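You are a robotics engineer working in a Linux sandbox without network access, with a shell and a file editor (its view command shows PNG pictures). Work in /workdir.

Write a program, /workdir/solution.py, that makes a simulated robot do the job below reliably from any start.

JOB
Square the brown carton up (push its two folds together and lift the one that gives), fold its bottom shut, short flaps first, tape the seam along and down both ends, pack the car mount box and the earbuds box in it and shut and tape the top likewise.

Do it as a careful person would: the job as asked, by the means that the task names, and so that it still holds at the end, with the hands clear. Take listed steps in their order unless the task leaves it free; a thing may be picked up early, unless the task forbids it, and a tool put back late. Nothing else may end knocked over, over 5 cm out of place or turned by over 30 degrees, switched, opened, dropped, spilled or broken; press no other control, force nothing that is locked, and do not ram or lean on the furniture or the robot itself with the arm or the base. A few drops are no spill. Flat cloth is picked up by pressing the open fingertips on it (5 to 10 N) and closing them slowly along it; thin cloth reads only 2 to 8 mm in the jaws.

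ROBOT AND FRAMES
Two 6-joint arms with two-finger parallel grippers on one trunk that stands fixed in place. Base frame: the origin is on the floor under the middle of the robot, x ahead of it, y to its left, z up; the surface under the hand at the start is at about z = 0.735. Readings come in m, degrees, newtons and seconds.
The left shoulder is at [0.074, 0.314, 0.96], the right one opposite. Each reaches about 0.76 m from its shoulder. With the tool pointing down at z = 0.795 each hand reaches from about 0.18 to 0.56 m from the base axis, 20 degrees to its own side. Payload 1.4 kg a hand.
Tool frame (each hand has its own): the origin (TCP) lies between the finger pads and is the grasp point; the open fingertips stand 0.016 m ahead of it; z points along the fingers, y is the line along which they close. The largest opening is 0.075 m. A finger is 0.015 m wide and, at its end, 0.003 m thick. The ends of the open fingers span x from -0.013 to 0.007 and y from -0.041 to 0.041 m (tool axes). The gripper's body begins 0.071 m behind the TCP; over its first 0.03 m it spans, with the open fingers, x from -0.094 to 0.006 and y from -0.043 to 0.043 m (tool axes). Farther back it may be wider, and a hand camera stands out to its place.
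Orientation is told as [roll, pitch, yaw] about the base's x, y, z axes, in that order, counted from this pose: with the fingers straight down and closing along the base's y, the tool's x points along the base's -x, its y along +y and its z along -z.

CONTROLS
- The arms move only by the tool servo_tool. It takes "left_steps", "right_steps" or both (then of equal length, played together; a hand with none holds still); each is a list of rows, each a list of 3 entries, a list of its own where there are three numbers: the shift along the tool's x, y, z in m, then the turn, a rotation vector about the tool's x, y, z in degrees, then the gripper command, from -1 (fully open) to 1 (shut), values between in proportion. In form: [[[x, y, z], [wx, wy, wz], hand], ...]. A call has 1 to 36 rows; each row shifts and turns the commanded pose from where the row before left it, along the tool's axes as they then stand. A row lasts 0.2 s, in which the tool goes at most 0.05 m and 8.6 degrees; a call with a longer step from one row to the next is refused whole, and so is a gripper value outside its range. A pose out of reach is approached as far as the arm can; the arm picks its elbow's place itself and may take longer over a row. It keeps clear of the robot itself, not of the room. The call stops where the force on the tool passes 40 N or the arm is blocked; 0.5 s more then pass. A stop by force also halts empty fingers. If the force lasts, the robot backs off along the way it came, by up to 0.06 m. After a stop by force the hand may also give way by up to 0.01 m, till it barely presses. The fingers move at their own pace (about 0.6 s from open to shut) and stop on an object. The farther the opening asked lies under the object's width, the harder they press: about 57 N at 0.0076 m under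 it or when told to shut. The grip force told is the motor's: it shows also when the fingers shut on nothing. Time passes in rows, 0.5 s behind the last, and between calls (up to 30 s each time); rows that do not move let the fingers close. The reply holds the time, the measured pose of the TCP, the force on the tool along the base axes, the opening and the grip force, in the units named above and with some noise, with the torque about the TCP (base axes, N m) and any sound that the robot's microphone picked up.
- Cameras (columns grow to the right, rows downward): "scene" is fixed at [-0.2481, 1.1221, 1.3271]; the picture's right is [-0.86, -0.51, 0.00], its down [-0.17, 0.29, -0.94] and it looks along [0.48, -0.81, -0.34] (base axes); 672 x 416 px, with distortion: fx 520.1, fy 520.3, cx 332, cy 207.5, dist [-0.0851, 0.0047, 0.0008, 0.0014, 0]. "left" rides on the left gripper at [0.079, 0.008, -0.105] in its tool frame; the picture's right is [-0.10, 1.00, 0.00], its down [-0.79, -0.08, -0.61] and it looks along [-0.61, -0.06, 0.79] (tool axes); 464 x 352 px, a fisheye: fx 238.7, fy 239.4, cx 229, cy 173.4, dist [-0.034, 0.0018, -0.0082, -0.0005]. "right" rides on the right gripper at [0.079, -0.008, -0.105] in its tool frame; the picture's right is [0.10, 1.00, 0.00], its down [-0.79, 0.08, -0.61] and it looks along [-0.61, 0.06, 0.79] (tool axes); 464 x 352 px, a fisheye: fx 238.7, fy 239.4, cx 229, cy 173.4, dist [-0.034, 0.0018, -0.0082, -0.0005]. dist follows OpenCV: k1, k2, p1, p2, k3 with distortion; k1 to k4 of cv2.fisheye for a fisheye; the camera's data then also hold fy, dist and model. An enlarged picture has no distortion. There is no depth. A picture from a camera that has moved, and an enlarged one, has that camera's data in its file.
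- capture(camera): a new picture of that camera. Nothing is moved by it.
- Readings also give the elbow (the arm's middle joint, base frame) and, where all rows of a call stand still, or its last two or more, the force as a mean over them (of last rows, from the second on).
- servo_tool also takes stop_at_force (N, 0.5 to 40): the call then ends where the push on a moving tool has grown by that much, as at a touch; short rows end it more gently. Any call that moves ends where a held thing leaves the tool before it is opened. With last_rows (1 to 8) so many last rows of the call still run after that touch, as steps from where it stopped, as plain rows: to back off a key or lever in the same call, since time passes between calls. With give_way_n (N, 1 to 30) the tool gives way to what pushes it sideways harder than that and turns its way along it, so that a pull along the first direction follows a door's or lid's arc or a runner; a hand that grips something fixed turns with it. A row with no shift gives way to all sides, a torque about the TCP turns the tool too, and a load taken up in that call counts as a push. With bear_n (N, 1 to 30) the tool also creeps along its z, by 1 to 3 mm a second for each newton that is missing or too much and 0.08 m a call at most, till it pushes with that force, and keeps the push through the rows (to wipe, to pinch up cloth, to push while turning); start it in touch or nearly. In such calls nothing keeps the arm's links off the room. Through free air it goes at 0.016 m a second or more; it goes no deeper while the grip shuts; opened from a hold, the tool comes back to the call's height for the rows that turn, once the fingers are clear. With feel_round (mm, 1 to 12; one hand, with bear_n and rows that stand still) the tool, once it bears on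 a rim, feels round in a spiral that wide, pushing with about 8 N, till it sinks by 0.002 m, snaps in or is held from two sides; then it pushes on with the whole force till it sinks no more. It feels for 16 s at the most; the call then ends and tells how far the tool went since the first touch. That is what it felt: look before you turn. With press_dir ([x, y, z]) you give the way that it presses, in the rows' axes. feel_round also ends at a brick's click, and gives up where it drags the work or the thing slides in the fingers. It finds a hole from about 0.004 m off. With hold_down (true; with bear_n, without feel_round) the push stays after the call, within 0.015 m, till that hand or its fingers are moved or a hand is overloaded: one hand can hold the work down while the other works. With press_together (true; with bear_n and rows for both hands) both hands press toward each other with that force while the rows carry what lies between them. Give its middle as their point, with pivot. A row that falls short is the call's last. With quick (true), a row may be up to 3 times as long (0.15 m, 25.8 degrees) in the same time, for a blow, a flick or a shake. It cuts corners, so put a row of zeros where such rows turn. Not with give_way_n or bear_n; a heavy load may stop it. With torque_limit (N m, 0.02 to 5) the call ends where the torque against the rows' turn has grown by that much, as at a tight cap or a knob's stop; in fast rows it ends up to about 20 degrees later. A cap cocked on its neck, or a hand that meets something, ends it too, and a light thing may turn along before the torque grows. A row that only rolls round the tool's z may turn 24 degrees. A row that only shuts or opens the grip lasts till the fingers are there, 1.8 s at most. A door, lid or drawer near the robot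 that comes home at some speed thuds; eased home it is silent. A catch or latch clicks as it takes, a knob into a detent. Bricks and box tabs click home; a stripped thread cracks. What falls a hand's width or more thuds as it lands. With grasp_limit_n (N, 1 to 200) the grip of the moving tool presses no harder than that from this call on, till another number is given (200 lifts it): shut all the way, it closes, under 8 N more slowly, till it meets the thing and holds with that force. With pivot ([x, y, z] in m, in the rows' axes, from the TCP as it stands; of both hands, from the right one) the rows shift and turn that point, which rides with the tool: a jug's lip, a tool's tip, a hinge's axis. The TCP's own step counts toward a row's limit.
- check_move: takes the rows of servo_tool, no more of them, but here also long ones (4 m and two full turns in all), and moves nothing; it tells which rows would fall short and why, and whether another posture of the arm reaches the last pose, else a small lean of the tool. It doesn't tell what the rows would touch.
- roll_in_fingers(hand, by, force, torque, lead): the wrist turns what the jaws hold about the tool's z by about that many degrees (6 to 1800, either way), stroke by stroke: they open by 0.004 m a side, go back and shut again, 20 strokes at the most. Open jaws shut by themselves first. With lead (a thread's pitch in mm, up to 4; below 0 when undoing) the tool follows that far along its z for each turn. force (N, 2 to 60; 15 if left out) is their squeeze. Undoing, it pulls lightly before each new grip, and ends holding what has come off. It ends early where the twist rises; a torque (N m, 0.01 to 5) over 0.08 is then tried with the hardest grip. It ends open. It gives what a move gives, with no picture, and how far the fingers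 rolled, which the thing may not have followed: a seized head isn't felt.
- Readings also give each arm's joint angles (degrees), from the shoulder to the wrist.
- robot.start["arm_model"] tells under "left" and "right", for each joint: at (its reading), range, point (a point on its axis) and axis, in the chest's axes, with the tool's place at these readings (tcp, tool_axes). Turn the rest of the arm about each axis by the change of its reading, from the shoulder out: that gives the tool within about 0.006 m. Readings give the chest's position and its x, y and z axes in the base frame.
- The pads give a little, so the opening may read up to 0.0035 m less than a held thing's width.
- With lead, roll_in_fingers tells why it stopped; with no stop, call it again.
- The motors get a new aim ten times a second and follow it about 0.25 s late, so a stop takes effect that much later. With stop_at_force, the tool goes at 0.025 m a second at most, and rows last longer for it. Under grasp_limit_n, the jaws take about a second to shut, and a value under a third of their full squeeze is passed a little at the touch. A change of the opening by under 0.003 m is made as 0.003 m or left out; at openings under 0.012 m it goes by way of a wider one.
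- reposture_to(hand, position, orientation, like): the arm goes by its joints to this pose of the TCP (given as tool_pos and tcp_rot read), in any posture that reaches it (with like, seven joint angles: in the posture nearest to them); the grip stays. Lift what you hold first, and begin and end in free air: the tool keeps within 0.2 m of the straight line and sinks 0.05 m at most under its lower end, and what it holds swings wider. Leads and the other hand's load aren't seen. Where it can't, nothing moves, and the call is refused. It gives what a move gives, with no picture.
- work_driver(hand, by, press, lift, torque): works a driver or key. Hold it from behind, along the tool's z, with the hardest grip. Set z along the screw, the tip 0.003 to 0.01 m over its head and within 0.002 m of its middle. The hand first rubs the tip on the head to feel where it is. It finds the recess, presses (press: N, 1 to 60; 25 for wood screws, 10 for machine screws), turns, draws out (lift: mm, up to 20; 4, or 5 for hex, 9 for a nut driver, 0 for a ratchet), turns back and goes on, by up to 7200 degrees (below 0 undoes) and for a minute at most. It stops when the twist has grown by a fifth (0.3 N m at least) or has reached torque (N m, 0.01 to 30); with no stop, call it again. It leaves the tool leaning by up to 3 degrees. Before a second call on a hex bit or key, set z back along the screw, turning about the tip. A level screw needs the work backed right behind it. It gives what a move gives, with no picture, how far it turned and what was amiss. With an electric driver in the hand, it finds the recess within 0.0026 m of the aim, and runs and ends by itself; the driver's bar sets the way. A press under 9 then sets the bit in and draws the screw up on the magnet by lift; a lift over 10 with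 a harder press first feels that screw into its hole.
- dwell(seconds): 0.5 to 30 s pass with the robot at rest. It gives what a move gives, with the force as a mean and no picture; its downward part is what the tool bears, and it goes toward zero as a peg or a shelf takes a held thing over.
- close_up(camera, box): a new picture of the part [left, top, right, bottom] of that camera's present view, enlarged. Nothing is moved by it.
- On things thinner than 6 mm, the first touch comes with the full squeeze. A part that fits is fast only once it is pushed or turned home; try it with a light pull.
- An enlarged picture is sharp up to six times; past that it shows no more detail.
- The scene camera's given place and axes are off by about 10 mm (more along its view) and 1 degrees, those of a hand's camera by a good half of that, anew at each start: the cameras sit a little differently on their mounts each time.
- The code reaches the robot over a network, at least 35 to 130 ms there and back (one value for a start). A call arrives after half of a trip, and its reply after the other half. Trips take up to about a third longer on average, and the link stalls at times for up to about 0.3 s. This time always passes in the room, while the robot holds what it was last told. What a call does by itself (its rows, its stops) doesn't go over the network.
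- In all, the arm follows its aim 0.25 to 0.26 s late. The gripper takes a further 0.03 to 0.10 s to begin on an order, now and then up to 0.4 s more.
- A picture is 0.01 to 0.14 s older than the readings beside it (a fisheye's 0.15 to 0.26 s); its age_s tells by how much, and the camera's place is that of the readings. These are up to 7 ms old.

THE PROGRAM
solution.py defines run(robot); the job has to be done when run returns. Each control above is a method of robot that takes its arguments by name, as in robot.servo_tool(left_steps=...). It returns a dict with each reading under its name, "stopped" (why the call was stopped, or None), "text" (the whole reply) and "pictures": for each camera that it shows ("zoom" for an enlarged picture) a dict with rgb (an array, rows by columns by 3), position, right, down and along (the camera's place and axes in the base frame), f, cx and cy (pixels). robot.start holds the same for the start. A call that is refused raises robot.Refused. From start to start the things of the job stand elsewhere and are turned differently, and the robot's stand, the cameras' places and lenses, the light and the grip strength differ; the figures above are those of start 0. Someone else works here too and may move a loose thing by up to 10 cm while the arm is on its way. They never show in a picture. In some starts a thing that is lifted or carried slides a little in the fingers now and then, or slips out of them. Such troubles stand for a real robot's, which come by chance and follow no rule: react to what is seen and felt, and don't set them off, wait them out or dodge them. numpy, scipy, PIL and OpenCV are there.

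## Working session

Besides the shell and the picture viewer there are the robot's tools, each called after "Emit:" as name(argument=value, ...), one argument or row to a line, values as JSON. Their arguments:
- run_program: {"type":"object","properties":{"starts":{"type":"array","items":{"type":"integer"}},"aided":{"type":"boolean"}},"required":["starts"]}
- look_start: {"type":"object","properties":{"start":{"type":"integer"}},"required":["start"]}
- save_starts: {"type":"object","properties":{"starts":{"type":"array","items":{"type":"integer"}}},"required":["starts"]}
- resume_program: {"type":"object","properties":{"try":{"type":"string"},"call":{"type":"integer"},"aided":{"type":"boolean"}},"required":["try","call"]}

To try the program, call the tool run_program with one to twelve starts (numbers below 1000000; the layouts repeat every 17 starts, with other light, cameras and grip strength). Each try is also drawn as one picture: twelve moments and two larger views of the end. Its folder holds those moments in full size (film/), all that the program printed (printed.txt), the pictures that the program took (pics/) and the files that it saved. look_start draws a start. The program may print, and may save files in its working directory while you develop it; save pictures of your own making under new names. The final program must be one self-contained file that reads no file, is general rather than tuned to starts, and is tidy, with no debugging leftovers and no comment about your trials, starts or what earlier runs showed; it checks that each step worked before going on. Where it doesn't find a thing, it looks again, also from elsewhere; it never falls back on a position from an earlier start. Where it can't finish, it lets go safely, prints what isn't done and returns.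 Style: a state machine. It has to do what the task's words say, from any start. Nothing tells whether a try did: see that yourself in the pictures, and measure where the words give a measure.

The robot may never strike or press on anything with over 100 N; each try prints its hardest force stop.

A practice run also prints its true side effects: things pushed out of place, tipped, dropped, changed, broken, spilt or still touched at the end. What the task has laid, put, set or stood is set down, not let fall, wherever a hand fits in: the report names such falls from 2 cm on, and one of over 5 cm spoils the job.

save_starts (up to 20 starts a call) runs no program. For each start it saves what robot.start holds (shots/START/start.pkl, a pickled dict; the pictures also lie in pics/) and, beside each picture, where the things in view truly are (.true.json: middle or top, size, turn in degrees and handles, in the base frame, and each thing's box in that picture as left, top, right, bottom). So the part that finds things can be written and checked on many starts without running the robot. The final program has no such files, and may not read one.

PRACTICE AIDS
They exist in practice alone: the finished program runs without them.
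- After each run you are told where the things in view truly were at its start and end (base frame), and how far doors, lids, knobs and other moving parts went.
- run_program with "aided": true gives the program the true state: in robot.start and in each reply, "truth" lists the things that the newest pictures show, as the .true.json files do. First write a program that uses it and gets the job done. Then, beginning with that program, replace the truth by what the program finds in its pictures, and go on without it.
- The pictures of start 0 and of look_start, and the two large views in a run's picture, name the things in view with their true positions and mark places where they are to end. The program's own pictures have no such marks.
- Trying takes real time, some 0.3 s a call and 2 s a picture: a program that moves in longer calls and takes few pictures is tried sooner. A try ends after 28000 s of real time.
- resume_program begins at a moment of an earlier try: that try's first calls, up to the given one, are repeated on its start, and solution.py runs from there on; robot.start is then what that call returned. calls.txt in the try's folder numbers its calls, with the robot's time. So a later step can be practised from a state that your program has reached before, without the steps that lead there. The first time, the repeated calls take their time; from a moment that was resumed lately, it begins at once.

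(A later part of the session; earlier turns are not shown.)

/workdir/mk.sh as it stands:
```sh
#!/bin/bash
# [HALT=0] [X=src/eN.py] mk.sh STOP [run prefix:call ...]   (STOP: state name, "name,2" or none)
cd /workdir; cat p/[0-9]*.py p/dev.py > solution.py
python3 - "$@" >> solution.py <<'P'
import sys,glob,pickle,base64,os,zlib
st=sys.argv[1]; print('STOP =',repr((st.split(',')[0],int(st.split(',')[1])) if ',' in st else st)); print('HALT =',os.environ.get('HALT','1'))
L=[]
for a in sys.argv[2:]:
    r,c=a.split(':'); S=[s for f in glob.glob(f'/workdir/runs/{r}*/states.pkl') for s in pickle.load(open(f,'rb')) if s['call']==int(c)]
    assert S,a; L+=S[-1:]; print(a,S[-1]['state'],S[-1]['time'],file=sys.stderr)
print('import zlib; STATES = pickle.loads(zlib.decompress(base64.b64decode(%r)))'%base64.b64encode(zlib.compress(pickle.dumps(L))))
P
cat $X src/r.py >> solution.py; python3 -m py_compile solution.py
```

```bash
cd /workdir && cat p/00_base.py p/10_arm.py p/35_carton.py
```

```text
"""Squares a flat carton up, tapes its bottom, packs two boxes in it and tapes its top."""
import itertools
from collections import namedtuple

import cv2
import numpy as np
from scipy import ndimage, optimize
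from scipy.spatial.transform import Rotation


# ---------------------------------------------------------------- geometry (m, degrees)

def vec(*values):
    return np.array(values, float)


X, Y, UP, ZERO = vec(1, 0, 0), vec(0, 1, 0), vec(0, 0, 1), vec(0, 0, 0)
TOOL_DOWN = np.diag([-1.0, 1.0, -1.0])


def sin(angle):
    return np.sin(np.radians(angle))


def cos(angle):
    return np.cos(np.radians(angle))


def atan2(y, x):
    return np.degrees(np.arctan2(y, x))


def wrap(angle, period=360):
    return (angle + period / 2) % period - period / 2


def norm(v):
    return float(np.linalg.norm(v))


def unit(v):
    return np.asarray(v, float) / norm(v)


def cross(a, b):
    return vec(a[1] * b[2] - a[2] * b[1], a[2] * b[0] - a[0] * b[2], a[0] * b[1] - a[1] * b[0])


def level(v):
    return v * vec(1, 1, 0)


def heading(angle):
    return vec(cos(angle), sin(angle), 0)


def turn(rotvec):
    return cv2.Rodrigues(np.radians(np.asarray(rotvec, float)))[0]


def rotvec(R):
    return np.degrees(Rotation.from_matrix(R).as_rotvec())


def rpy(roll, pitch, yaw):
    return turn(UP * yaw) @ turn(Y * pitch) @ turn(X * roll) @ TOOL_DOWN


def angles(R):
    return Rotation.from_matrix(R @ TOOL_DOWN).as_euler('xyz', degrees=True)


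def frame(z, x=None, y=None):
    """Axes with the given z, and x or y as near as can be to the one given."""
    z = unit(z)
    x = unit(x - z * (x @ z)) if y is None else unit(cross(y, z))
    return np.stack([x, cross(z, x), z], 1)


# ---------------------------------------------------------------- the arms

JOINT_LOW, JOINT_HIGH = vec(-148, -88, 24, -88, 2, -118), vec(173, 118, 175, 88, 178, 118)
STIFFNESS = vec(80, 80, 80, 10, 10, 10)          # N m / rad
DEAD_BAND = vec(.25, .55, .6, .55, .53, .4)     # degrees of command that friction swallows
LOAD_FRICTION = 0.05                             # and this share of the load's deflection
DROOP = vec(0, .28, .05, -.1, 0, 0)
TIP, WRIST = vec(0, 0, .016), vec(-.044, 0, -.1663)
OPEN, SHUT = -1.0, 1.0
HAND = vec((-.094, -.068, -.06), (-.094, .068, -.06), (.006, -.043, -.07), (.006, .043, -.07),
           (.103, -.022, -.1), (.103, .022, -.1), (.103, 0, -.132), (-.075, 0, -.2), (-.013, 0, -.2))

# A place for the point `at` of the tool, which pushes on the world with `push` when it is there.
Goal = namedtuple('Goal', 'p R grip push at', defaults=(None, ZERO, TIP))


def raised(goal, height):
    return goal._replace(p=goal.p + UP * height, push=ZERO)


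def backed(goal, distance):
    """The goal drawn back along the fingers."""
    return goal._replace(p=goal.p - goal.R[:, 2] * distance, push=ZERO)


class Trouble(Exception):
    """A step did not come out as it should."""


def gap(width):
    """The gripper command for an opening."""
    return float(np.clip(1 - 2 * width / .075, OPEN, SHUT))


class Arm:
    """One soft arm. It plans in true joint angles and adds what load, push and friction take."""

    def __init__(self, name, reply):
        self.name = name
        self.side = 1.0 if name == 'left' else -1.0
        self.shoulder = vec(.06, .3 * self.side, .96)
        self.offset = np.zeros(6)       # true joint angles less those read
        self.shift = ZERO               # the shoulder's true place less the one told
        self.wall = -np.inf             # its y
        self.trim = np.zeros(6)
        self.lag = np.zeros(6)
        self.weight, self.weight_at = 0.0, ZERO
        self.grip = OPEN
        self.read(reply)
        self.resync()

    def chain(self, q):
        """The TCP's pose, and a point on each joint's axis and that axis."""
        links = ((-self.side * UP, 0, vec(.02, 0, 0)), (Y, 0, vec(0, 0, .264)),
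                 (Y, -90, vec(.245, 0, .06)), (Y, -90, vec(0, 0, -.074)),
                 (self.side * X, -90, ZERO), (self.side * UP, 0, WRIST))
        p, R, points, axes = self.shoulder + self.shift, np.eye(3), [], []
        for angle, (axis, zero, link) in zip(q, links):
            points.append(p)
            axes.append(R @ axis)
            R = R @ turn(axis * (angle + zero))
            p = p + R @ link
        return p, R @ TOOL_DOWN, np.array(points), np.array(axes)

    def fk(self, q):
        return self.chain(q)[:2]

    def ik(self, p, R):
        """Joint angles for a pose of the TCP, and the degrees left to the nearest limit."""
        wrist = p + R @ WRIST - self.shoulder - self.shift
        azimuth = atan2(wrist[1], wrist[0])
        local = turn(-UP * azimuth) @ R
        pitch = atan2(-local[0, 2], -local[2, 2])
        roll = np.degrees(np.arcsin(np.clip(local[1, 2], -1, 1)))
        rest = (turn(Y * pitch) @ turn(X * roll)).T @ local @ TOOL_DOWN
        out, up = np.hypot(*wrist[:2]) - .02 + .074 * sin(pitch), wrist[2] + .074 * cos(pitch)
        upper, fore = .264, np.hypot(.245, .06)
        stretch = (out ** 2 + up ** 2 - upper ** 2 - fore ** 2) / (2 * upper * fore)
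        bend = np.degrees(np.arccos(np.clip(stretch, -1, 1)))
        q2 = atan2(out, up) - atan2(fore * sin(bend), upper + fore * cos(bend))
        q3 = bend + atan2(.06, .245)
        q = vec(-self.side * azimuth, q2, q3, wrap(pitch + 180 - q2 - q3), 90 + self.side * roll,
                self.side * atan2(rest[1, 0], rest[0, 0]))
        elbow = bend - 12 if stretch < 1 else -12 - 100 * (stretch - 1)
        return q, min((q - JOINT_LOW).min(), (JOINT_HIGH - q).min(), elbow)

    def joints(self, goal):
        return self.ik(goal.p - goal.R @ goal.at, goal.R)[0]

    def ease(self, *goals):
        """Degrees left to the joints' limits at the worst of the goals; less near the robot's stand
        and near the wall on its right."""
        margins = []
        for goal in goals:
            p = goal.p - goal.R @ goal.at
            x, _, z = np.maximum(p + HAND @ goal.R.T - (.15, 0, .87), 0).T
            to_wall = (p + goal.R @ WRIST)[1] - .09 - self.wall
            margins += [self.ik(p, goal.R)[1], np.hypot(x, z).min() * 600 - 10, to_wall * 600]
        return min(margins)

    def posture(self, q, grip=None):
        return Goal(*self.fk(np.array(q, float)), grip, at=ZERO)

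    def pointing(self, p, grip=SHUT, push=ZERO, at=TIP):
        """A goal for a fingertip, with the hand leaning as it comes naturally so far from the shoulder."""
        x, y, _ = p - self.shoulder
        return Goal(p, rpy(0, -np.clip((np.hypot(x, y) - .26) * 135, 10, 43 + 100 * np.clip(p[2] - .75, 0, .07)), atan2(y, x)), grip, push, at)

    def deflection(self, q, force, at):
        """Degrees by which each joint's command must lead for the point `at` to exert a force."""
        p, R, points, axes = self.chain(q)
        return np.degrees(np.cross(axes, p + R @ at - points) @ force / STIFFNESS)

    def told_joints(self, p, R):
        """The joint readings that go with a pose as the robot tells it."""
        return self.ik(p + self.shift, R)[0]

    def calibrate(self, offset, shift):
        self.q = self.q + offset - self.offset
        self.offset, self.shift = offset, shift

    def read(self, reply):
        self.read_pose = np.array(reply[self.name + '_tool_pos']), rpy(*reply[self.name + '_tcp_rot'])
        self.read_joints = self.told_joints(*self.read_pose)
        self.opening = reply[self.name + '_opening']
        self.force = np.array(reply[self.name + '_wrist_force'])

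    def pose(self, at=TIP):
        """Where the point `at` of the tool has got to, and the tool's axes."""
        p, R = self.fk(self.read_joints + self.offset)
        return p + R @ at, R

    def resync(self):
        """After a stop the robot's commanded pose is the measured one."""
        self.command = self.read_pose
        self.q = self.read_joints + self.offset
        self.lead = np.zeros(6)

    def row(self, q, lead, grip):
        """The servo row to the joint angles q, with `lead` more for a push."""
        self.lag = np.clip(self.lag + (q + lead - self.q - self.lead) / .4, -1, 1)
        self.q, self.lead, self.grip = q, lead, grip
        bent = lead + self.deflection(q, UP * self.weight, self.weight_at)
        aim = q - self.offset - DROOP + self.trim + bent
        band = DEAD_BAND + LOAD_FRICTION * abs(bent)
        band[1] += .9 * max(0, sin(q[1]))
        aim += self.lag * band
        p, R = self.fk(np.clip(aim, JOINT_LOW + 1.5, JOINT_HIGH - 1.5))
        p0, R0 = self.command
        shift, spin = R0.T @ (p - self.shift - p0), rotvec(R0.T @ R)
        share = 1 / max(1, norm(shift) / .049, norm(spin) / 8.4)
        self.command = p0 + R0 @ shift * share, R0 @ turn(spin * share)
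        return [(shift * share).tolist(), (spin * share).tolist(), float(grip)]

    def leg(self, q0, goal, shares, by_joints):
        """Joint angles along a straight line to the goal, in space or in the joints."""
        if by_joints:
            q1 = self.joints(goal)
            return [q0 + (q1 - q0) * s for s in shares]
        p, R = self.fk(q0)
        p, spin = p + R @ goal.at, rotvec(R.T @ goal.R)
        return [self.joints(goal._replace(p=p + (goal.p - p) * s, R=R @ turn(spin * s)))
                for s in shares]

    def duration(self, q0, lead0, goal, by_joints, speed):
        """Rows that a leg takes at a speed in m/s."""
        poses = [self.fk(q) for q in self.leg(q0, goal, np.linspace(0, 1, 5), by_joints)]
        far = sum(norm(b[0] + b[1] @ goal.at - a[0] - a[1] @ goal.at) for a, b in zip(poses, poses[1:]))
        tcp = sum(norm(b[0] - a[0]) for a, b in zip(poses, poses[1:]))
        spin = sum(norm(rotvec(a[1].T @ b[1])) for a, b in zip(poses, poses[1:]))
        lead = self.deflection(self.joints(goal), goal.push, goal.at)
        return int(np.ceil(max(1, far / speed / .2, tcp / .04, spin / min(7.5, 3 + speed * 40),
                               abs(lead - lead0).max() / 3.5)))


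class Body:
    """Both arms, moved together through lists of goals."""

    def __init__(self, robot):
        self.robot = robot
        self.left, self.right = self.arms = Arm('left', robot.start), Arm('right', robot.start)
        self.time, self.sounds = 0.0, ''

    def note(self, reply):
        self.time = reply.get('time_s', self.time)
        self.sounds += str(reply.get('heard', ''))
        for arm in self.arms:
            if arm.name + '_tool_pos' in reply:
                arm.read(reply)
        return reply

    def play(self, plans, **options):
        """Runs each arm's list of (joints, lead, grip) points."""
        for first in range(0, len(next(iter(plans.values()))), 36):
            rows = {arm.name + '_steps': [arm.row(*point) for point in plan[first:first + 36]]
                    for arm, plan in plans.items()}
            reply = self.note(self.robot.servo_tool(**rows, **options))
            short = [arm for arm in plans if reply['stopped'] or f'\n{arm.name} hand' in '\n' + reply['text']]
            for arm in short:
                arm.resync()
            if short:
                raise Trouble(reply['stopped'] or 'a pose was out of reach')

    def anchor(self, arm):
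        """In free air: makes the robot's commanded pose the one that is on record here."""
        p, R = arm.command
        q = arm.told_joints(p, R)
        self.note(self.robot.reposture_to(hand=arm.name, position=p.tolist(), orientation=angles(R).tolist(),
                                          like=np.insert(q, 2, 0).tolist()))

    def move(self, routes, speed=.15, by_joints=False, **options):
        """routes: for each arm a goal or a list of them; the arms pass their goals in step."""
        routes = {arm: [route] if isinstance(route, Goal) else route for arm, route in routes.items()}
        plans = {arm: [(arm.q, arm.lead, arm.grip)] for arm in routes}
        for k in range(max(map(len, routes.values()))):
            goals = {arm: route[min(k, len(route) - 1)] for arm, route in routes.items()}
            count = max(arm.duration(*plans[arm][-1][:2], goal, by_joints, speed)
                        for arm, goal in goals.items())
            shares = np.arange(1, count + 1) / count
            for arm, goal in goals.items():
                q0, lead0, grip = plans[arm][-1]
                path = arm.leg(q0, goal, shares, by_joints)
                lead = arm.deflection(path[-1], goal.push, goal.at)
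                grip = grip if goal.grip is None else goal.grip
                plans[arm] += [(q, lead0 + (lead - lead0) * s, grip) for q, s in zip(path, shares)]
        self.play({arm: plan[1:] for arm, plan in plans.items()}, **options)

    def fly(self, routes):
        self.move(routes, .25, by_joints=True)

    def insist(self, stages, speed, most=.035):
        """Goes through stages of goals, and at each pushes on, level, by what the hands fall short."""
        extra = {arm: ZERO for arm in stages[0]}
        for goals in stages:
            for _ in range(3):
                self.move({arm: goal._replace(p=goal.p + extra[arm]) for arm, goal in goals.items()}, speed)
                misses = {arm: level(goal.p - arm.pose(goal.at)[0]) for arm, goal in goals.items()}
                misses = {arm: miss * (miss @ goals[arm].push >= 0) for arm, miss in misses.items()}
                extra = {arm: np.clip(extra[arm] + .8 * miss, -most, most) for arm, miss in misses.items()}
                if max(map(norm, misses.values())) < .006:
                    break

    def settle(self, *arms):
        """In free air: takes out what is left between the planned and the reached angles."""
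        for arm in arms:
            error = arm.q - arm.read_joints - arm.offset
            arm.trim = np.clip(arm.trim + .7 * error, -4, 4)
        self.play({arm: [(arm.q, arm.lead, arm.grip)] for arm in arms})

    def grip(self, arm, grip, rows=4, **options):
        self.play({arm: [(arm.q, arm.lead, grip)] * rows}, **options)

    def wait(self, seconds):
        self.note(self.robot.dwell(seconds=seconds))


# ---------------------------------------------------------------- what is known of the carton

UNFOLDED, SHORT_IN, SPRUNG, FOLDED = (0, 0, 0, 0), (0, 97, 0, 97), (53, 97, 53, 97), (90, 97, 90, 97)
HALF_LENGTH, HALF_WIDTH = LENGTH / 2 + CARD, WIDTH / 2 + CARD


class Carton(namedtuple('Carton', 'x y yaw shear standing near far')):
    """Its yaw is that of the long walls, toward the right. The near opening faces up when the
    carton stands, and away from the robot when it lies; near and far hold their flaps' folds."""

    @property
    def centre(self):
        if self.standing:
            return vec(self.x, self.y, BOARD_TOP + HEIGHT / 2 + (FLAP if self.far == UNFOLDED else CARD))
        return vec(self.x, self.y, BOARD_TOP + CARD + WIDTH / 2 * sin(self.shear))

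    @property
    def top(self):
        """The middle of the standing carton's upper opening."""
        return self.centre + UP * HEIGHT / 2

    @property
    def left(self):
        return -heading(self.yaw)

    @property
    def away(self):
        return cross(self.left, UP)

    def blocks(self):
        axes = turn(UP * self.yaw) @ turn(X * 90 * self.standing)
        return carton_blocks(self.centre, axes, self.shear, self.near, self.far)

    def leaning(self, arm, inward, forward=0):
        """Axes for a hand that leans in over its end of the carton, its camera outside."""
        out = self.left * arm.side
        return turn(-self.left * forward) @ frame(-out * sin(inward) - UP * cos(inward), x=out)

    def on_flap(self, hinge, out, fold, radius, off):
        """A point `off` outside a flap at the upper opening, and the flap's outward normal."""
        normal = out * cos(fold) + UP * sin(fold)
        return self.top + hinge + radius * (UP * cos(fold) - out * sin(fold)) + off * normal, normal

    def fold_at(self, hinge, out, point):
        """The fold of a flap that passes through this point."""
        way = point - self.top - hinge
        return wrap(atan2(-way @ out, way[2]) - 60) + 60
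```

```bash
cd /workdir && cat p/20_see.py p/30_eyes.py
```

```text
# ---------------------------------------------------------------- models of things

BOARD_TOP = .741
LENGTH, WIDTH, HEIGHT, FLAP, CARD = .22, .15, .101, .076, .0036
BOXES = {'car mount box': ('purple', vec(.105, .055, .048)),
         'earbuds box': ('yellow', vec(.075, .054, .032))}

# A thing is a list of blocks; `axes` holds a block's axes as columns, `half` its half sizes.
Block = namedtuple('Block', 'centre axes half colour')

# Shares of red and of blue in each colour, in light in which the board is grey.
COLOURS = {'card': (.418, .243), 'purple': (.384, .358), 'yellow': (.477, .16), 'red': (.592, .188),
           'tape': (.505, .161), 'white': (.35, .315), 'board': (1 / 3, 1 / 3), 'table': (1 / 3, 1 / 3)}


def board_blocks(x, y, yaw):
    return [Block(vec(x, y, BOARD_TOP - .003), turn(UP * yaw), vec(.23, .49, .003), 'board')]


def carton_blocks(centre, axes, shear=90.0, near=(0, 0, 0, 0), far=(0, 0, 0, 0)):
    """Walls and flaps. The axes run along the long walls, from the far opening to the near one,
    and across; near and far are the flaps' folds at the two openings, a long flap first."""
    along, mouth, across = axes.T
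    side = WIDTH * (along * cos(shear) + across * sin(shear))
    corners = [centre + along * LENGTH * a + side * b for a, b in ((-.5, -.5), (.5, -.5), (.5, .5), (-.5, .5))]
    openings = (mouth, near), (-mouth, far)
    blocks = [Block(centre + end * HEIGHT / 2, axes, vec(LENGTH / 2 + CARD, CARD / 2, WIDTH / 2 + CARD), 'card')
              for end, folds in openings if folds[0] == 90]     # shut flaps look like one lid
    for k in range(4):
        a, b = corners[k], corners[(k + 1) % 4]
        run, half = unit(b - a), norm(b - a) / 2
        out = cross(mouth, run)
        middle = (a + b + out * CARD) / 2
        high, low = (HEIGHT / 2 - .004 * (k % 2 and folds[0] < 90) for _, folds in openings)
        blocks.append(Block(middle + mouth * (high - low) / 2, np.stack([run, mouth, out], 1),
                            vec(half, (high + low) / 2, CARD / 2), 'card'))
        for (end, folds), hinge in zip(openings, (high, low)):
            way = end * cos(folds[k]) - out * sin(folds[k])
            if folds[0] < 90:
                blocks.append(Block(middle + end * hinge + way * FLAP / 2, np.stack([run, way, cross(run, way)], 1),
                                    vec(half - .003, FLAP / 2, CARD / 2), 'card'))
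    return blocks


def flat_blocks(x, y, yaw):
    return carton_blocks(vec(x, y, BOARD_TOP + .0062), turn(UP * yaw), 2.0)


def box_blocks(name, x, y, yaw, foot=BOARD_TOP):
    """A box and the pale band at one end of its top."""
    (colour, size), axes = BOXES[name], turn(UP * yaw)
    return [Block(vec(x, y, foot + size[2] / 2), axes, size / 2, colour),
            Block(vec(x, y, foot + size[2]) + axes[:, 0] * size[0] * .438, axes, size * (.063, .502, .004), 'white')]


def disc_blocks(centre, axes, radius, half, colour):
    size = vec(radius * .99, radius * .265, half)
    return [Block(centre, axes @ turn(UP * angle), size, colour) for angle in range(0, 180, 30)]


def gun_blocks(handle, axes):
    """The axes run from the handle to the nose, toward the roll, and up when the gun lies."""
    roll = handle + axes @ vec(.1205, .024, 0)
    return ([Block(handle, axes, half, 'red') for half in vec((.063, .0115, .011), (.063, .008, .0145))]
            + disc_blocks(roll, axes, .0525, .024, 'tape') + disc_blocks(roll + axes[:, 2] * .024, axes, .037, .001, 'red'))


def stacked(blocks):
    return [np.array(part) for part in list(zip(*blocks))[:3]]


def first_hit(blocks, eye, rays):
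    """For each ray the block that it meets first (-1: none), that block's face and the distance."""
    centres, axes, halves = stacked(blocks)
    start = np.einsum('bi,bij->bj', eye - centres, axes)
    ways = np.einsum('ni,bij->nbj', rays, axes) + 1e-12
    one, two = (-halves - start) / ways, (halves - start) / ways
    entries = np.minimum(one, two)
    entry = entries.max(2)
    entry[(entry > np.maximum(one, two).min(2)) | (entry < 0)] = np.inf
    rows, block = np.arange(len(rays)), entry.argmin(1)
    face, depth = entries[rows, block].argmax(1), entry[rows, block]
    return np.where(np.isfinite(depth), block, -1), axes[block, :, face], depth


def edge_points(blocks, spacing):
    """Points on the blocks' edges: the block, the place in its half sizes and the edge's axis."""
    owners, places, runs = [], [], []
    for index, block in enumerate(blocks):
        for axis in range(3):
            count = int(2 * block.half[axis] / (spacing * (2 if block.colour == 'board' else 1)))
            for signs in itertools.product((-1, 1), repeat=2) if count > 1 else ():
                place = np.tile(np.insert(vec(*signs), axis, 0), (count, 1))
                place[:, axis] = (np.arange(count) + .5) / count * 2 - 1
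                places.append(place)
                owners += [index] * count
                runs += [axis] * count
    return np.array(owners), np.concatenate(places), np.array(runs)


def placed(blocks, owners, places):
    centres, axes, halves = stacked(blocks)
    return centres[owners] + np.einsum('nij,nj->ni', axes[owners], places * halves[owners])


# ---------------------------------------------------------------- pictures

class View:
    """A fisheye picture and its camera: `eye`, `axes` (right, down, along) and the lens's `zoom`."""

    def __init__(self, picture):
        self.lens = picture
        self.eye, self.zoom = np.array(picture['position']), 1.0
        self.axes = frame(picture['along'], x=np.array(picture['right']))
        self.rgb = cv2.GaussianBlur(picture['rgb'].astype(np.float32), (0, 0), .7) + 4
        self.uncover()
        self.balance(np.ones(3))

    def uncover(self):
        rows, columns = np.indices(self.rgb.shape[:2])
        self.hidden = np.uint8(np.hypot(columns - self.lens['cx'], rows - self.lens['cy']) > self.lens['f'])

    def balance(self, grey):
        rgb = self.rgb / (grey / grey.mean()).astype(np.float32)
        total = rgb.sum(2)
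        self.features = np.dstack([rgb[..., 0] / total, rgb[..., 2] / total, np.log(total)])

    def project(self, points, pose=None):
        eye, axes, zoom = pose or (self.eye, self.axes, self.zoom)
        x, y, z = ((np.atleast_2d(points) - eye) @ axes).T
        radius = np.hypot(x, y) + 1e-12
        angle = np.minimum(np.arctan2(radius, z), 1.3)
        scale = zoom * angle * np.polyval([*self.lens['dist'][::-1], 1], angle ** 2) / radius
        return np.stack([self.lens['cx'] + self.lens['f'] * x * scale,
                         self.lens['cy'] + self.lens['fy'] * y * scale], 1)

    def hide(self, points, margin=4):
        """Marks the outline of a part of the robot as not to be trusted."""
        points = points[(points - self.eye) @ self.axes[:, 2] > .01]
        if len(points) > 2:
            hull = cv2.convexHull(self.project(points).round().astype(np.int32))
            cv2.fillConvexPoly(self.hidden, hull, 1)
            cv2.polylines(self.hidden, [hull], True, 1, 2 * margin)

    def sample(self, pixels):
        """The features at these pixels, and whether they can be trusted."""
        x, y = np.float32(pixels[..., 0]), np.float32(pixels[..., 1])
        hidden = cv2.remap(self.hidden, x, y, cv2.INTER_NEAREST, borderValue=1)
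        return cv2.remap(self.features, x, y, cv2.INTER_LINEAR, borderMode=cv2.BORDER_REPLICATE), hidden == 0

    def look_at(self, points):
        """As sample, for an array of rows of points in space."""
        flat = points.reshape(-1, 3)
        pixels = np.where(((flat - self.eye) @ self.axes[:, 2])[:, None] > 0, self.project(flat), -9)
        return self.sample(pixels.reshape(*points.shape[:2], 2))

    def edges(self, blocks, reach, spacing=.008, inner=True):
        """Looks up to `reach` pixels across each visible edge of the blocks for it in the picture."""
        owners, places, runs = edge_points(blocks, spacing)
        points = placed(blocks, owners, places)
        rays = points - self.eye
        depth = np.linalg.norm(rays, axis=1)
        aside = np.cross(rays, stacked(blocks)[1][owners, :, runs])
        aside *= (.8 * depth / self.lens['f'] / (np.linalg.norm(aside, axis=1) + 1e-9))[:, None]
        a, face_a, depth_a = first_hit(blocks, self.eye, rays - aside)
        b, face_b, depth_b = first_hit(blocks, self.eye, rays + aside)
        names = np.array([block.colour for block in blocks] + ['table'])
        tints = np.array([COLOURS[name] for name in names])
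        change = tints[b] - tints[a]
        contrast = np.linalg.norm(change, axis=1)
        rim = (names[a] == 'board') * 1.0 * (b < 0) - (names[b] == 'board') * 1.0 * (a < 0)
        crease = inner & (names[a] == 'card') & (names[b] == 'card') & (abs((face_a * face_b).sum(1)) < .8)
        own = ((a == owners) & (abs(depth_a - 1) < .03)) | ((b == owners) & (abs(depth_b - 1) < .03))
        front = np.minimum(depth_a, depth_b) > .97
        keep = own & front & ((contrast > .03) | (rim != 0) | crease) & (rays @ self.axes[:, 2] > .25 * depth)
        if not keep.any():
            return None
        dark = (names[a] == 'purple') * 1.0 - (names[b] == 'purple')
        weights = np.c_[change * ((1 - .6 * abs(dark)) / (contrast ** 2 + 1e-9))[:, None],
                        rim / .4 + crease / .5 + dark][keep]
        points, runs = points[keep], stacked(blocks)[1][owners, :, runs][keep]
        pixels = self.project(points)
        normals = (self.project(points + runs * 1e-3) - pixels) @ [[0, 1], [-1, 0]]
        normals *= np.sign(((self.project(points + aside[keep]) - pixels) * normals).sum(1))[:, None]
        normals /= np.linalg.norm(normals, axis=1)[:, None] + 1e-12
        steps = np.arange(-reach - 2, reach + 3)
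        features, trusted = self.sample(pixels[:, None] + normals[:, None] * steps[:, None])
        profile = np.einsum('nsk,nk->ns', features, weights)
        rise = profile[:, 3:] + profile[:, 2:-1] - profile[:, 1:-2] - profile[:, :-3]
        rise = np.where(crease[keep, None], abs(rise), rise) / 1.4
        rise *= trusted[:, 3:] & trusted[:, :-3]
        middle = steps[1:-2] + .5
        best = (np.minimum(rise, 1 + rise / 20) * (1 - .4 * (middle / (reach + 1)) ** 2))[:, 1:-1].argmax(1) + 1
        rows = np.arange(len(best))
        low, top, high = rise[rows, best - 1], rise[rows, best], rise[rows, best + 1]
        shift = middle[best] + np.clip((high - low) / (2 * np.maximum(2 * top - low - high, 1e-6)), -1, 1)
        seen = trusted[:, reach + 2]
        return Edges(owners[keep][seen], places[keep][seen], normals[seen],
                     (pixels + normals * shift[:, None])[seen], np.clip(top * 2.5 - .4, 0, 1)[seen], shift[seen])


Edges = namedtuple('Edges', 'owners places normals found strength shift')


def linear(function, x, units):
    """A function's value at x, and its slopes per unit of each number."""
    value = function(x)
    return value, np.array([function(x + step) - value for step in np.diag(units / 100)]).T * 100


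def fit(views, build, poses, guess, spread, reaches, start=None, extra=lambda x: [], **options):
    """The numbers x for which the blocks build(x), seen from poses(x), lie best on the views' edges.
    `spread` tells how far off each number of the guess may be; extra(x) are other misses, in their
    own spreads. Also gives the last edges found."""
    guess, spread = np.array(guess, float), np.array(spread, float)
    x = np.array(guess if start is None else start)
    for reach in reaches:
        blocks, found = build(x), []
        for view, pose in zip(views, poses(x)):
            view.eye, view.axes, view.zoom = pose
            found.append(view.edges(blocks, reach, **options))

        def misses(x):
            blocks = build(x)
            return np.concatenate([[]] + [
                ((view.project(placed(blocks, e.owners, e.places), pose) - e.found) * e.normals).sum(1)
                for view, pose, e in zip(views, poses(x), found) if e])

        def doubts(x):
            return np.r_[(x - guess) / spread, extra(x)]

        strength = np.concatenate([[]] + [e.strength for e in found if e])
        (miss, slopes), (doubt, leanings) = linear(misses, x, spread), linear(doubts, x, spread)
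        step = np.zeros(len(x))
        for scale in np.geomspace(max(reach / 1.5, .8), max(reach / 8, .6), 6):
            weight = strength / (1 + ((miss + slopes @ step) / scale) ** 2) ** 2 / max(reach, 3) ** 2
            step = -np.linalg.solve(slopes.T * weight @ slopes + leanings.T @ leanings,
                                    slopes.T * weight @ miss + leanings.T @ doubt)
        x += step * spread
    return x, found


def likeness(features, colours):
    """How near the features are to these colours; the strong red may be paled by a glint."""
    tint, wanted = features[..., :2] - 1 / 3, np.array(colours) - 1 / 3
    full = np.linalg.norm(wanted, axis=-1) + 1e-9
    share = np.clip((tint * wanted).sum(-1) / full ** 2, np.where(full > .27, .4, 1), 1)
    return np.exp(-((tint - share[..., None] * wanted) ** 2).sum(-1) / np.clip(.7 * full, .03, .045) ** 2)


def moved(points, places):
    """The points for each of the places (x, y, yaw) of the thing that they belong to."""
    x, y, z = points.T
    c, s = cos(places[:, 2:]), sin(places[:, 2:])
    return np.stack([places[:, :1] + c * x - s * y, places[:, 1:2] + s * x + c * y, z + 0 * c], -1)


def grid(middle, spans, steps):
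    axes = [m + np.arange(-span, span + step / 2, step) for m, span, step in zip(middle, spans, steps)]
    return np.stack(np.meshgrid(*axes), -1).reshape(-1, len(axes))


def coloured(views, blocks, places):
    """How well the pictures show the blocks' colours with the thing at each of these places."""
    owners, spots, _ = edge_points(blocks, max(block.half.max() for block in blocks) / 3)
    points, tints = placed(blocks, owners, spots * .85), np.array([COLOURS[block.colour] for block in blocks])
    bare = (tints[first_hit(blocks, UP * 9, points - UP * 9)[0]] == tints[owners]).all(1)
    chosen = np.nonzero(bare)[0][np.linspace(0, bare.sum() - 1, 70).astype(int)]
    points, colours, scores = points[chosen], tints[owners[chosen]], []
    for some in np.array_split(places, len(places) // 5000 + 1):
        seen = [view.look_at(moved(points, some)) for view in views]
        scores.append(sum(((likeness(features, colours) - .3) * trusted).mean(1) for features, trusted in seen))
    return np.concatenate(scores) / len(views) / .7


def support(found, slack=2.5):
    """The share of the edges in view that the pictures show where they should be, and the weight
    of that evidence."""
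    shown = np.concatenate([[]] + [(e.strength > .3) & (abs(e.shift) < slack) for e in found if e])
    return shown.sum() / (len(shown) + 8), (shown - .4).sum()


# ---------------------------------------------------------------- the hand cameras

FINGER = vec((-.008, 0, .016), (.006, 0, .016), (-.008, .003, .016), (.006, .003, .016), (-.014, 0, .011),
             (-.088, 0, -.057), (.006, 0, -.07), (.006, .031, -.058), (-.088, .029, -.057), (-.04, .017, -.012))
TIP_MARKS = vec((.0037, -.0398, .015), (.0037, .0398, .015))   # the open tips as the camera sees them
PALM = vec(*itertools.product((-.096, -.05, .008), (-.07, 0, .07), (-.058, -.1)))
BALL = vec(*(unit(v) for v in itertools.product((-1, 0, 1), repeat=3) if any(v)))


class Eyes:
    """Takes pictures with the hand cameras and learns from them how the arms truly stand."""

    def __init__(self, body):
        self.body = body
        self.told, self.mount, self.grey = {}, {}, {}
        for arm in body.arms:
            view, (p, R) = View(body.robot.start['pictures'][arm.name]), arm.read_pose
            self.told[arm] = self.mount[arm] = R.T @ (view.eye - p), R.T @ view.axes, 1.0
            self.grey[arm] = np.ones(3)

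    def take(self, arm):
        view = View(self.body.note(self.body.robot.capture(camera=arm.name))['pictures'][arm.name])
        place, axes, _ = self.told[arm]
        tool = view.axes @ axes.T
        view.arm, view.joints = arm, {other: other.read_joints for other in self.body.arms}
        view.joints[arm] = arm.told_joints(view.eye - tool @ place, tool)
        view.openings = {other: other.opening for other in self.body.arms}
        return self.place(view)

    def place(self, view):
        """Gives a view the camera's true pose and colours, and hides the robot in it."""
        view.eye, view.axes, view.zoom = self.camera(
            view, view.arm.offset, view.arm.shift, self.mount[view.arm])
        view.balance(self.grey[view.arm])
        view.uncover()
        view.hidden[262:] = 1
        for arm, q in view.joints.items():
            p, R, joints, _ = arm.chain(q + arm.offset)
            for side in (-1, 1):
                view.hide(p + ((FINGER + Y * view.openings[arm] / 2) * vec(1, side, 1)) @ R.T)
            view.hide(p + PALM @ R.T)
            if arm is not view.arm:
                view.hide(p + np.r_[BALL * .03 + vec(.087, 0, -.116), BALL * .04 + vec(-.044, 0, -.12)] @ R.T)
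                for a, b in zip(joints, [*joints[1:], p + R @ vec(-.044, 0, -.1)]):
                    view.hide(np.r_[a + BALL * .055, b + BALL * .055])
        return view

    @staticmethod
    def camera(view, offset, shift, mount):
        p, R = view.arm.fk(view.joints[view.arm] + offset)
        return p - view.arm.shift + shift + R @ mount[0], R @ mount[1], mount[2]

    def learn_grey(self, views):
        """The colour that the board has in each camera."""
        points = grid((.45, -.2, BOARD_TOP), (.13, .36, 0), (.02, .02, 1))[None]
        for arm in self.body.arms:
            self.grey[arm] = np.ones(3)
            seen = [self.place(view).look_at(points) for view in views if view.arm is arm]
            red, blue = np.concatenate([features[trusted][:, :2] for features, trusted in seen]).T
            plain = red - blue < np.percentile(red - blue, 20) + .04
            red, blue = np.median(red[plain]), np.median(blue[plain])
            self.grey[arm] = vec(red, 1 - red - blue, blue)

    def find_tips(self, views):
        """The pixels of the two open fingertips, which stay dark while the rest changes."""
        light, tips = np.median([view.rgb.sum(2) for view in views], 0), []
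        for x, y in views[0].project(TIP_MARKS, self.told[views[0].arm]).round().astype(int):
            patch = cv2.resize(light[y - 32:y + 32, x - 32:x + 32], None, fx=4, fy=4)
            parts = ndimage.label(patch < (np.percentile(patch, 3) + np.median(patch)) / 2)[0]
            rows, columns = np.nonzero(parts == np.bincount(parts[-1], parts[-1] > 0).argmax())
            top = rows < rows.min() + 24
            tips.append(vec(columns[top].mean(), rows[top].mean()) / 4 - .375 + (x - 32, y - 32))
        return np.array(tips)

    def calibrate(self, views):
        """Fits the arms' errors and the places of carton and board to views of those two.
        Gives the two places and the share of their edges that the poorest views show."""
        own = {arm: [view for view in views if view.arm is arm] for arm in self.body.arms}
        tips = {arm: self.find_tips(own[arm]) for arm in own}
        self.learn_grey(views)
        views = [self.place(view) for view in views]
        places = grid((.44, -.15, -50), (.2, .26, 85), (.02, .02, 10))
        flat = places[coloured(views, flat_blocks(0, 0, 0), places).argmax()]

        def errors(x):
            return {arm: (e[:6], e[6:9], (eye + axes @ e[9:12], axes @ turn(e[12:15]), .992 + e[15]))
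                    for (arm, (eye, axes, _)), e in zip(self.told.items(), x[:32].reshape(2, 16))}

        def tip_misses(x):
            return np.ravel([own[arm][0].project(TIP_MARKS, mount) - tips[arm]
                             for arm, (_, _, mount) in errors(x).items()]) / .6

        def poses(x):
            known = errors(x)
            return [self.camera(view, *known[view.arm]) for view in views]

        def build(x):
            return flat_blocks(*x[32:35]) + (board_blocks(*x[35:]) if len(x) > 35 else [])

        def adopt(x):
            for arm, (offset, shift, mount) in errors(x).items():
                arm.calibrate(offset, shift)
                self.mount[arm] = mount
            for view in views:
                self.place(view)

        spread = np.r_[[.5, .5, .5, 3, 3, 3, .012, .012, .012, .004, .004, .008, .6, .6, .6, .007] * 2,
                       .1, .1, 20]
        guess = np.r_[np.zeros(32), flat]
        x = fit(views, build, poses, guess, spread, (34, 26, 20, 14, 10, 6, 4),
                extra=tip_misses, inner=False)[0]
        adopt(x)
        board = self.find_board(views)
        x, found = fit(views, build, poses, np.r_[guess, board], np.r_[spread, .1, .1, 20], (10, 7, 5, 3, 3),
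                       start=np.r_[x, board], extra=tip_misses, inner=False)
        adopt(x)
        quality = np.percentile([support([e])[0] for e in found], 20)
        return self.oriented(views, x[32:35]), x[35:], quality

    @staticmethod
    def find_board(views):
        """The board is darker than the table all round its rim."""
        along = np.linspace(-.9, .9, 12)
        rim = np.concatenate([np.roll(np.c_[along, 0 * along + side], k, 1) for side in (-1, 1) for k in (0, 1)])
        places, score = grid((.46, -.2, 0), (.15, .22, 2), (.008, .008, 2)), 0
        for view in views:
            (inner, seen), (outer, seen_too) = (
                view.look_at(moved(np.c_[rim * (vec(.23, .49) + out), 0 * rim[:, 0] + BOARD_TOP], places))
                for out in (-.009, .009))
            plain = likeness(inner, COLOURS['board']) * likeness(outer, COLOURS['table']) * seen * seen_too
            score += (np.clip(outer[..., 2] - inner[..., 2], -.1, .25) * plain).sum(1)
        return places[score.argmax()]

    @staticmethod
    def oriented(views, flat):
        """The flat carton's place with the yaw that puts its short upper wall where the slots say."""
        lines = grid((-.035, 0, BOARD_TOP + .011), (.012, .115, 0), (.002, .01, 1))
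        lines = lines[abs(lines[:, 1]) > .06]
        places, dark = np.array([flat, flat + vec(0, 0, 180)]), 0
        for view in views:
            features, trusted = view.look_at(moved(lines, places))
            light, seen = features[..., 2].reshape(2, -1, 13), trusted.reshape(2, -1, 13).all(2)
            dark += ((np.median(light, 2) - light.min(2)) * seen).sum(1)
        x, y, yaw = places[dark.argmax()]
        return vec(x, y, wrap(yaw + 90) - 90)

    @staticmethod
    def locate(views, build, guess, spread, spans):
        """Finds the thing build(x, y, yaw, ...) up to `spans` from the guess.
        Gives its numbers and the share of its edges that the views show."""
        guess, poses = np.array(guess, float), [(view.eye, view.axes, view.zoom) for view in views]
        places = grid(guess[:3], spans, (.01, .01, 10))
        score = coloured(views, build(0, 0, 0, *guess[3:]), places)
        results = [(0, 0, guess)]
        for _ in range(12):
            best = places[score.argmax()]
            near = max(1, .3 / min(norm(view.eye - block.centre) for view in views for block in build(*best, *guess[3:])))
            x, found = fit(views, lambda x: build(*x), lambda x: poses, np.r_[best, guess[3:]],
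                           [.02, .02, 12, *spread], np.int32(vec(13, 9, 6, 4, 4) * near))
            if coloured(views, build(0, 0, 0, *x[3:]), x[None, :3])[0] > 0:
                results.append((*support(found, 2.5 * near), x))
                if results[-1][0] > .88:
                    break
            score[(abs(places - best) < (.025, .025, 25)).all(1)] = -9
        quality, _, x = max(results, key=lambda result: result[1])
        return x, quality
```

```bash
cd /workdir && cat p/dev.py src/r.py; ./mk.sh none 066_start3:277
```

```text
# ---------------------------------------------------------------- DEV ONLY
import pickle, base64, time as _time
np.set_printoptions(precision=3, suppress=True, linewidth=220)
TRUTH = {}
def to_rpy(R): return Rotation.from_matrix(R @ TOOL_DOWN).as_euler('xyz', degrees=True)
_note = Body.note
def _dev_note(self, reply):
    _note(self, reply); self.last = reply
    if 'truth' in reply:
        self.fresh = {t['name'].replace('brown carton ', ''): t for t in reply['truth'] or []}; TRUTH.update(self.fresh)
    if reply.get('heard'): print('HEARD', self.time, reply['heard'])
    if reply.get('stopped'): print('STOPPED', self.time, reply['stopped'])
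    odd = [l for l in reply['text'].split('\n') if l and not l.startswith(('left_', 'right_', 'time_s', 'chest', 'heard', 'left joints allow', 'right joints allow', 'truth', 'stops so far', 'stopped'))]
    if odd and 'pictures' not in reply or odd and not reply['pictures']: print('TEXT', self.time, odd)
    return reply
Body.note = _dev_note
_joints = Arm.joints
_warned = set()
def _dev_joints(self, goal):
    q, m = self.ik(goal.p - goal.R @ goal.at, goal.R)
    key = (self.name, *np.round(goal.p / .04))
    if m < 2 and key not in _warned: _warned.add(key); print('!! reach', self.name, goal.p, to_rpy(goal.R).round(), q.round(), round(m, 1))
    return q
Arm.joints = _dev_joints
def _plain(v):
    if isinstance(v, Arm): return ('@arm', v.name)
    if isinstance(v, (Carton, Held)): return ('@' + type(v).__name__, [_plain(x) for x in v])
    if isinstance(v, dict): return ('@dict', [(_plain(k), _plain(x)) for k, x in v.items()])
    if type(v) in (list, tuple): return type(v)(_plain(x) for x in v)
    return v
def _rich(v, job):
    if type(v) is tuple and len(v) == 2 and isinstance(v[0], str) and v[0][:1] == '@':
        if v[0] == '@arm': return getattr(job, v[1])
        if v[0] == '@dict': return {_rich(k, job): _rich(x, job) for k, x in v[1]}
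        return globals()[v[0][1:]](*[_rich(x, job) for x in v[1]])
    if type(v) in (list, tuple): return type(v)(_rich(x, job) for x in v)
    return v
def _parts(job): return dict(job=job, eyes=job.eyes, left=job.left, right=job.right)
def dump_job(job):
    skip = ('body', 'eyes', 'left', 'right', 'arms', 'views')
    return {n: _plain({k: v for k, v in o.__dict__.items() if k not in skip and not callable(v)}) for n, o in _parts(job).items()}
def load_job(job, D):
    for n, o in _parts(job).items(): o.__dict__.update(_rich(D[n], job))
def cap(b, c='scene'): return b.note(b.robot.capture(camera=c))['pictures'][c]
def pin_project(cam, P):
    P = np.atleast_2d(P) - cam['position']
    x, y, z = P @ cam['right'], P @ cam['down'], P @ cam['along']
    d = cam.get('dist'); fy = cam.get('fy', cam['f'])
    if d is None: a, b = x/z, y/z
    elif cam['model'] == 'fisheye':
        r = np.hypot(x, y) + 1e-12; t = np.arctan2(r, z); t2 = t*t
        k = t*(1+t2*(d[0]+t2*(d[1]+t2*(d[2]+t2*d[3]))))/r; a, b = x*k, y*k
    else:
        x, y = x/z, y/z; r2 = x*x+y*y; k = 1+r2*(d[0]+r2*(d[1]+r2*d[4]))
        a = x*k+2*d[2]*x*y+d[3]*(r2+2*x*x); b = y*k+d[2]*(r2+2*y*y)+2*d[3]*x*y
    return np.stack([cam['cx']+cam['f']*a, cam['cy']+fy*b], -1)
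def zoom_at(b, cam, P, half=60):
    c = cap(b, cam); u, v = pin_project(c, P)[0]; H, W = c['rgb'].shape[:2]
    u = np.clip(u, half, W-half); v = np.clip(v, half, H-half)
    return b.note(b.robot.close_up(camera=cam, box=[int(x) for x in (u-half, v-half, u+half, v+half)]))
def true_carton(b):
    """centre, axes (x left->right, y toward top, z front->back), wall angle, flaps"""
    if type(b.robot).__name__ == 'Mock':
        p, R = b.robot.body('carton'); a = b.robot.d.joint('right wall').qpos[0]
        return p + R @ vec(0.075*np.cos(a), 0, 0.075*np.sin(a)), R, np.degrees(a), {}
    if 'brown carton' not in b.fresh or sum('wall' in k or 'flap' in k for k in b.fresh) < 3: cap(b)
    T = b.fresh
    if 'brown carton' not in T: return None
    a = next((T[k]['now'] if k != 'back wall' else 180-T[k]['now'] for k in ('right wall','left wall','back wall') if k in T), 90)
    d = 0.0765*vec(cos(a), 0, sin(a))
    mid = {'front': -d, 'back': d, 'left': vec(-.112,0,0), 'right': vec(.112,0,0)}
    M, P = [mid['front']], [T['brown carton']['centre']]
    for w, c in mid.items():
        if w+' wall' in T: M.append(c); P.append(T[w+' wall']['centre'])
        for e, sg in (('top', 1), ('bottom', -1)):
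            if f'{w} {e} flap' in T: M.append(c + vec(0, sg*(.051 if w in ('front','back') else .047), 0)); P.append(T[f'{w} {e} flap']['pivot'])
    M, P = np.array(M), np.array(P)
    R = Rotation.align_vectors(P-P.mean(0), M-M.mean(0))[0].as_matrix()
    ab = lambda n: ''.join(w[0] for w in n.split()[:2]) if not n.startswith('back') else 'k'+n.split()[1][0]
    return P.mean(0) - R @ M.mean(0), R, a, {ab(n): round(t['now']) for n, t in sorted(T.items()) if 'flap' in n and abs(t['now']) > .9}
def st(b, tag=''):
    c, R, a, f = true_carton(b)
    print(tag, 't=%.0f' % b.time, 'c', c, 'x', R[:,0].round(2), 'top', R[:,1].round(2), 'wall %.0f' % a, f)
    return c, R, a
def show(b, tag, *arms):
    for a in arms or b.arms:
        p, R = a.pose(); p1, R1 = a.fk(a.q)
        print(tag, 't=%.1f' % b.time, a.name[0], 'tip', p, 'rpy', to_rpy(R).round(), 'err', ((p - p1 - R1 @ TIP)*1000).round(), 'F', a.force, 'o', a.opening, 'q', a.read_joints.round())


# ---- dev runner
import builtins as _b
def print(*a, **k):
    with open('log.txt', 'a') as f: _b.print(*a, **k, file=f)
CALLS = [0]
_note2 = Body.note
def _count(self, reply):
    CALLS[0] += 1
    return _note2(self, reply)
Body.note = _count
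AIDED = [False]
SHOTS = []
_take = Eyes.take
def _dev_take(self, arm):
    v = _take(self, arm)
    SHOTS.append(dict(call=CALLS[0], lens={k: x for k, x in v.lens.items() if k != 'rgb'}, png=cv2.imencode('.png', v.lens['rgb'])[1], arm=arm.name,
                      joints={a.name: q for a, q in v.joints.items()}, openings={a.name: o for a, o in v.openings.items()}, truth=self.body.last.get('truth')))
    v.call = CALLS[0]
    return v
Eyes.take = _dev_take
def fmt(c): return '(%.3f %.3f yaw %.0f sh %.0f %s %s)' % (*c[:4], 'UP' if c.standing else 'ly', c.near)
def truth_line(b):
    if not AIDED[0]: return ''
    try: c, R, a, f = true_carton(b)
    except Exception: return 'no truth'
    return 'TRUE %s yaw %.0f top %s wall %.0f %s' % (c, atan2(R[1, 0], R[0, 0]), R[:, 1].round(2), a, f)
_match = Job.match
def _dev_match(self, stances):
    t = _time.process_time(); q, c = _match(self, stances)
    print('  see #%d q=%.2f' % (self.views[-1].call, q), fmt(c), '%.1fs' % (_time.process_time() - t), truth_line(self.body))
    return q, c
Job.match = _dev_match
_spot = Job.spot
def _dev_spot(self, name, views, guess, spans):
    p = _spot(self, name, views, guess, spans); T = TRUTH.get(name) or next((t for k, t in TRUTH.items() if 'gun' in k and name == GUN), None)
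    print('  spot #%d' % views[-1].call, name, p, T and (T.get('handles') and T['handles'][0] or T['centre'], T.get('yaw')))
    return p
Job.spot = _dev_spot
def run(robot):
    s0 = robot.start; AIDED[0] = 'truth' in s0
    found = [s for s in STATES if abs(s['time'] - s0['time_s']) < 1.5 and np.allclose(s['left'], s0['left_tool_pos'], atol=.004)] if s0['time_s'] > 0 else []
    if found:
        S = found[-1]; job = Job.__new__(Job); job.body = Body(robot); job.eyes = Eyes.__new__(Eyes); job.eyes.body = job.body
        job.left, job.right = job.arms = job.body.arms; load_job(job, S['job']); job.body.note(s0); state = S['state']; CALLS[0] = S['call']; TRUTH.update(S.get('truth', {}))
        for k, v in globals().get('DEFAULTS', {}).items(): job.__dict__.setdefault(k, v)
    else:
        assert s0['time_s'] == 0
        job, state = Job(robot), 'survey'; job.body.note(s0); CALLS[0] = 0
    b, saved, counts = job.body, [], {}
    def entered(name):
        saved.append(dict(time=b.time, left=b.last['left_tool_pos'] if 'left_tool_pos' in b.last else b.left.read_pose[0], call=CALLS[0], state=name, job=dump_job(job), truth=dict(TRUTH)))
        pickle.dump(saved, open('states.pkl', 'wb')); pickle.dump(SHOTS, open('shots.pkl', 'wb'))
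        print('== %s t=%.0f call %d' % (name, b.time, CALLS[0]))
    class Enough(BaseException): pass
    def wrapped(name):
        f = getattr(job, name)
        def g():
            entered(name); counts[name] = counts.get(name, 0) + 1
            if (name, counts[name]) == STOP or name == STOP: raise Enough
            try: return f()
            except Trouble as t:
                print('TROUBLE t=%.0f call %d' % (b.time, CALLS[0]), t)
                if HALT: raise Enough
                raise
        return g
    if 'experiment' in globals(): 
        try: experiment(job)
        finally: entered(state)
        return
    for name in STATE_NAMES: setattr(job, name, wrapped(name))
    try: job.run(state); entered('end')
    except Enough: pass
    finally: pickle.dump(SHOTS, open('shots.pkl', 'wb'))
STATE_NAMES = [n for n in 'survey make_room place_flat square ease_creases tip_up fold_short_flaps fold_long_flaps turn_gun tape spin turn_over pack return_gun'.split() + globals().get('MORE_STATES', []) if hasattr(Job, n)]
import sys as _sys
_play = Body.play
def _dev_play(self, plans, **o):
    f = _sys._getframe(1)
    while f.f_code.co_name in ('move', 'fly', 'grip', 'settle', 'insist', 'play', '_dev_move'): f = f.f_back
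    try: return _play(self, plans, **o)
    finally:
        with open('trace.txt', 'a') as out:
            for a, plan in plans.items():
                at = getattr(a, 'dev_at', TIP); p, R = a.pose(at); p1, R1 = a.fk(plan[-1][0])
                _b.print('#%d t=%.0f %s:%d %s n=%d' % (CALLS[0], self.time, f.f_code.co_name, f.f_lineno, a.name[0], len(plan)), 'p', p, 'rpy', to_rpy(R).round(), 'err', ((p - p1 - R1 @ at) * 1000).round(),
                         'rot', rotvec(R @ R1.T).round(), 'F', a.force.round(), 'o %.3f' % a.opening, 'L%d/%d' % (norm(a.command[0] - a.read_pose[0]) * 1000, norm(rotvec(a.command[1] @ a.read_pose[1].T))), file=out)
Body.play = _dev_play
_move = Body.move
def _dev_move(self, routes, *a, **k):
    for arm, r in routes.items(): arm.dev_at = (r if isinstance(r, Goal) else r[-1]).at
    return _move(self, routes, *a, **k)
Body.move = _dev_move
_load_job = load_job
def load_job(job, D):
    _load_job(job, D)
    if job.board is not None: job.right.wall = job.board[1] - .6066_start3:277 turn_over 480.1
```

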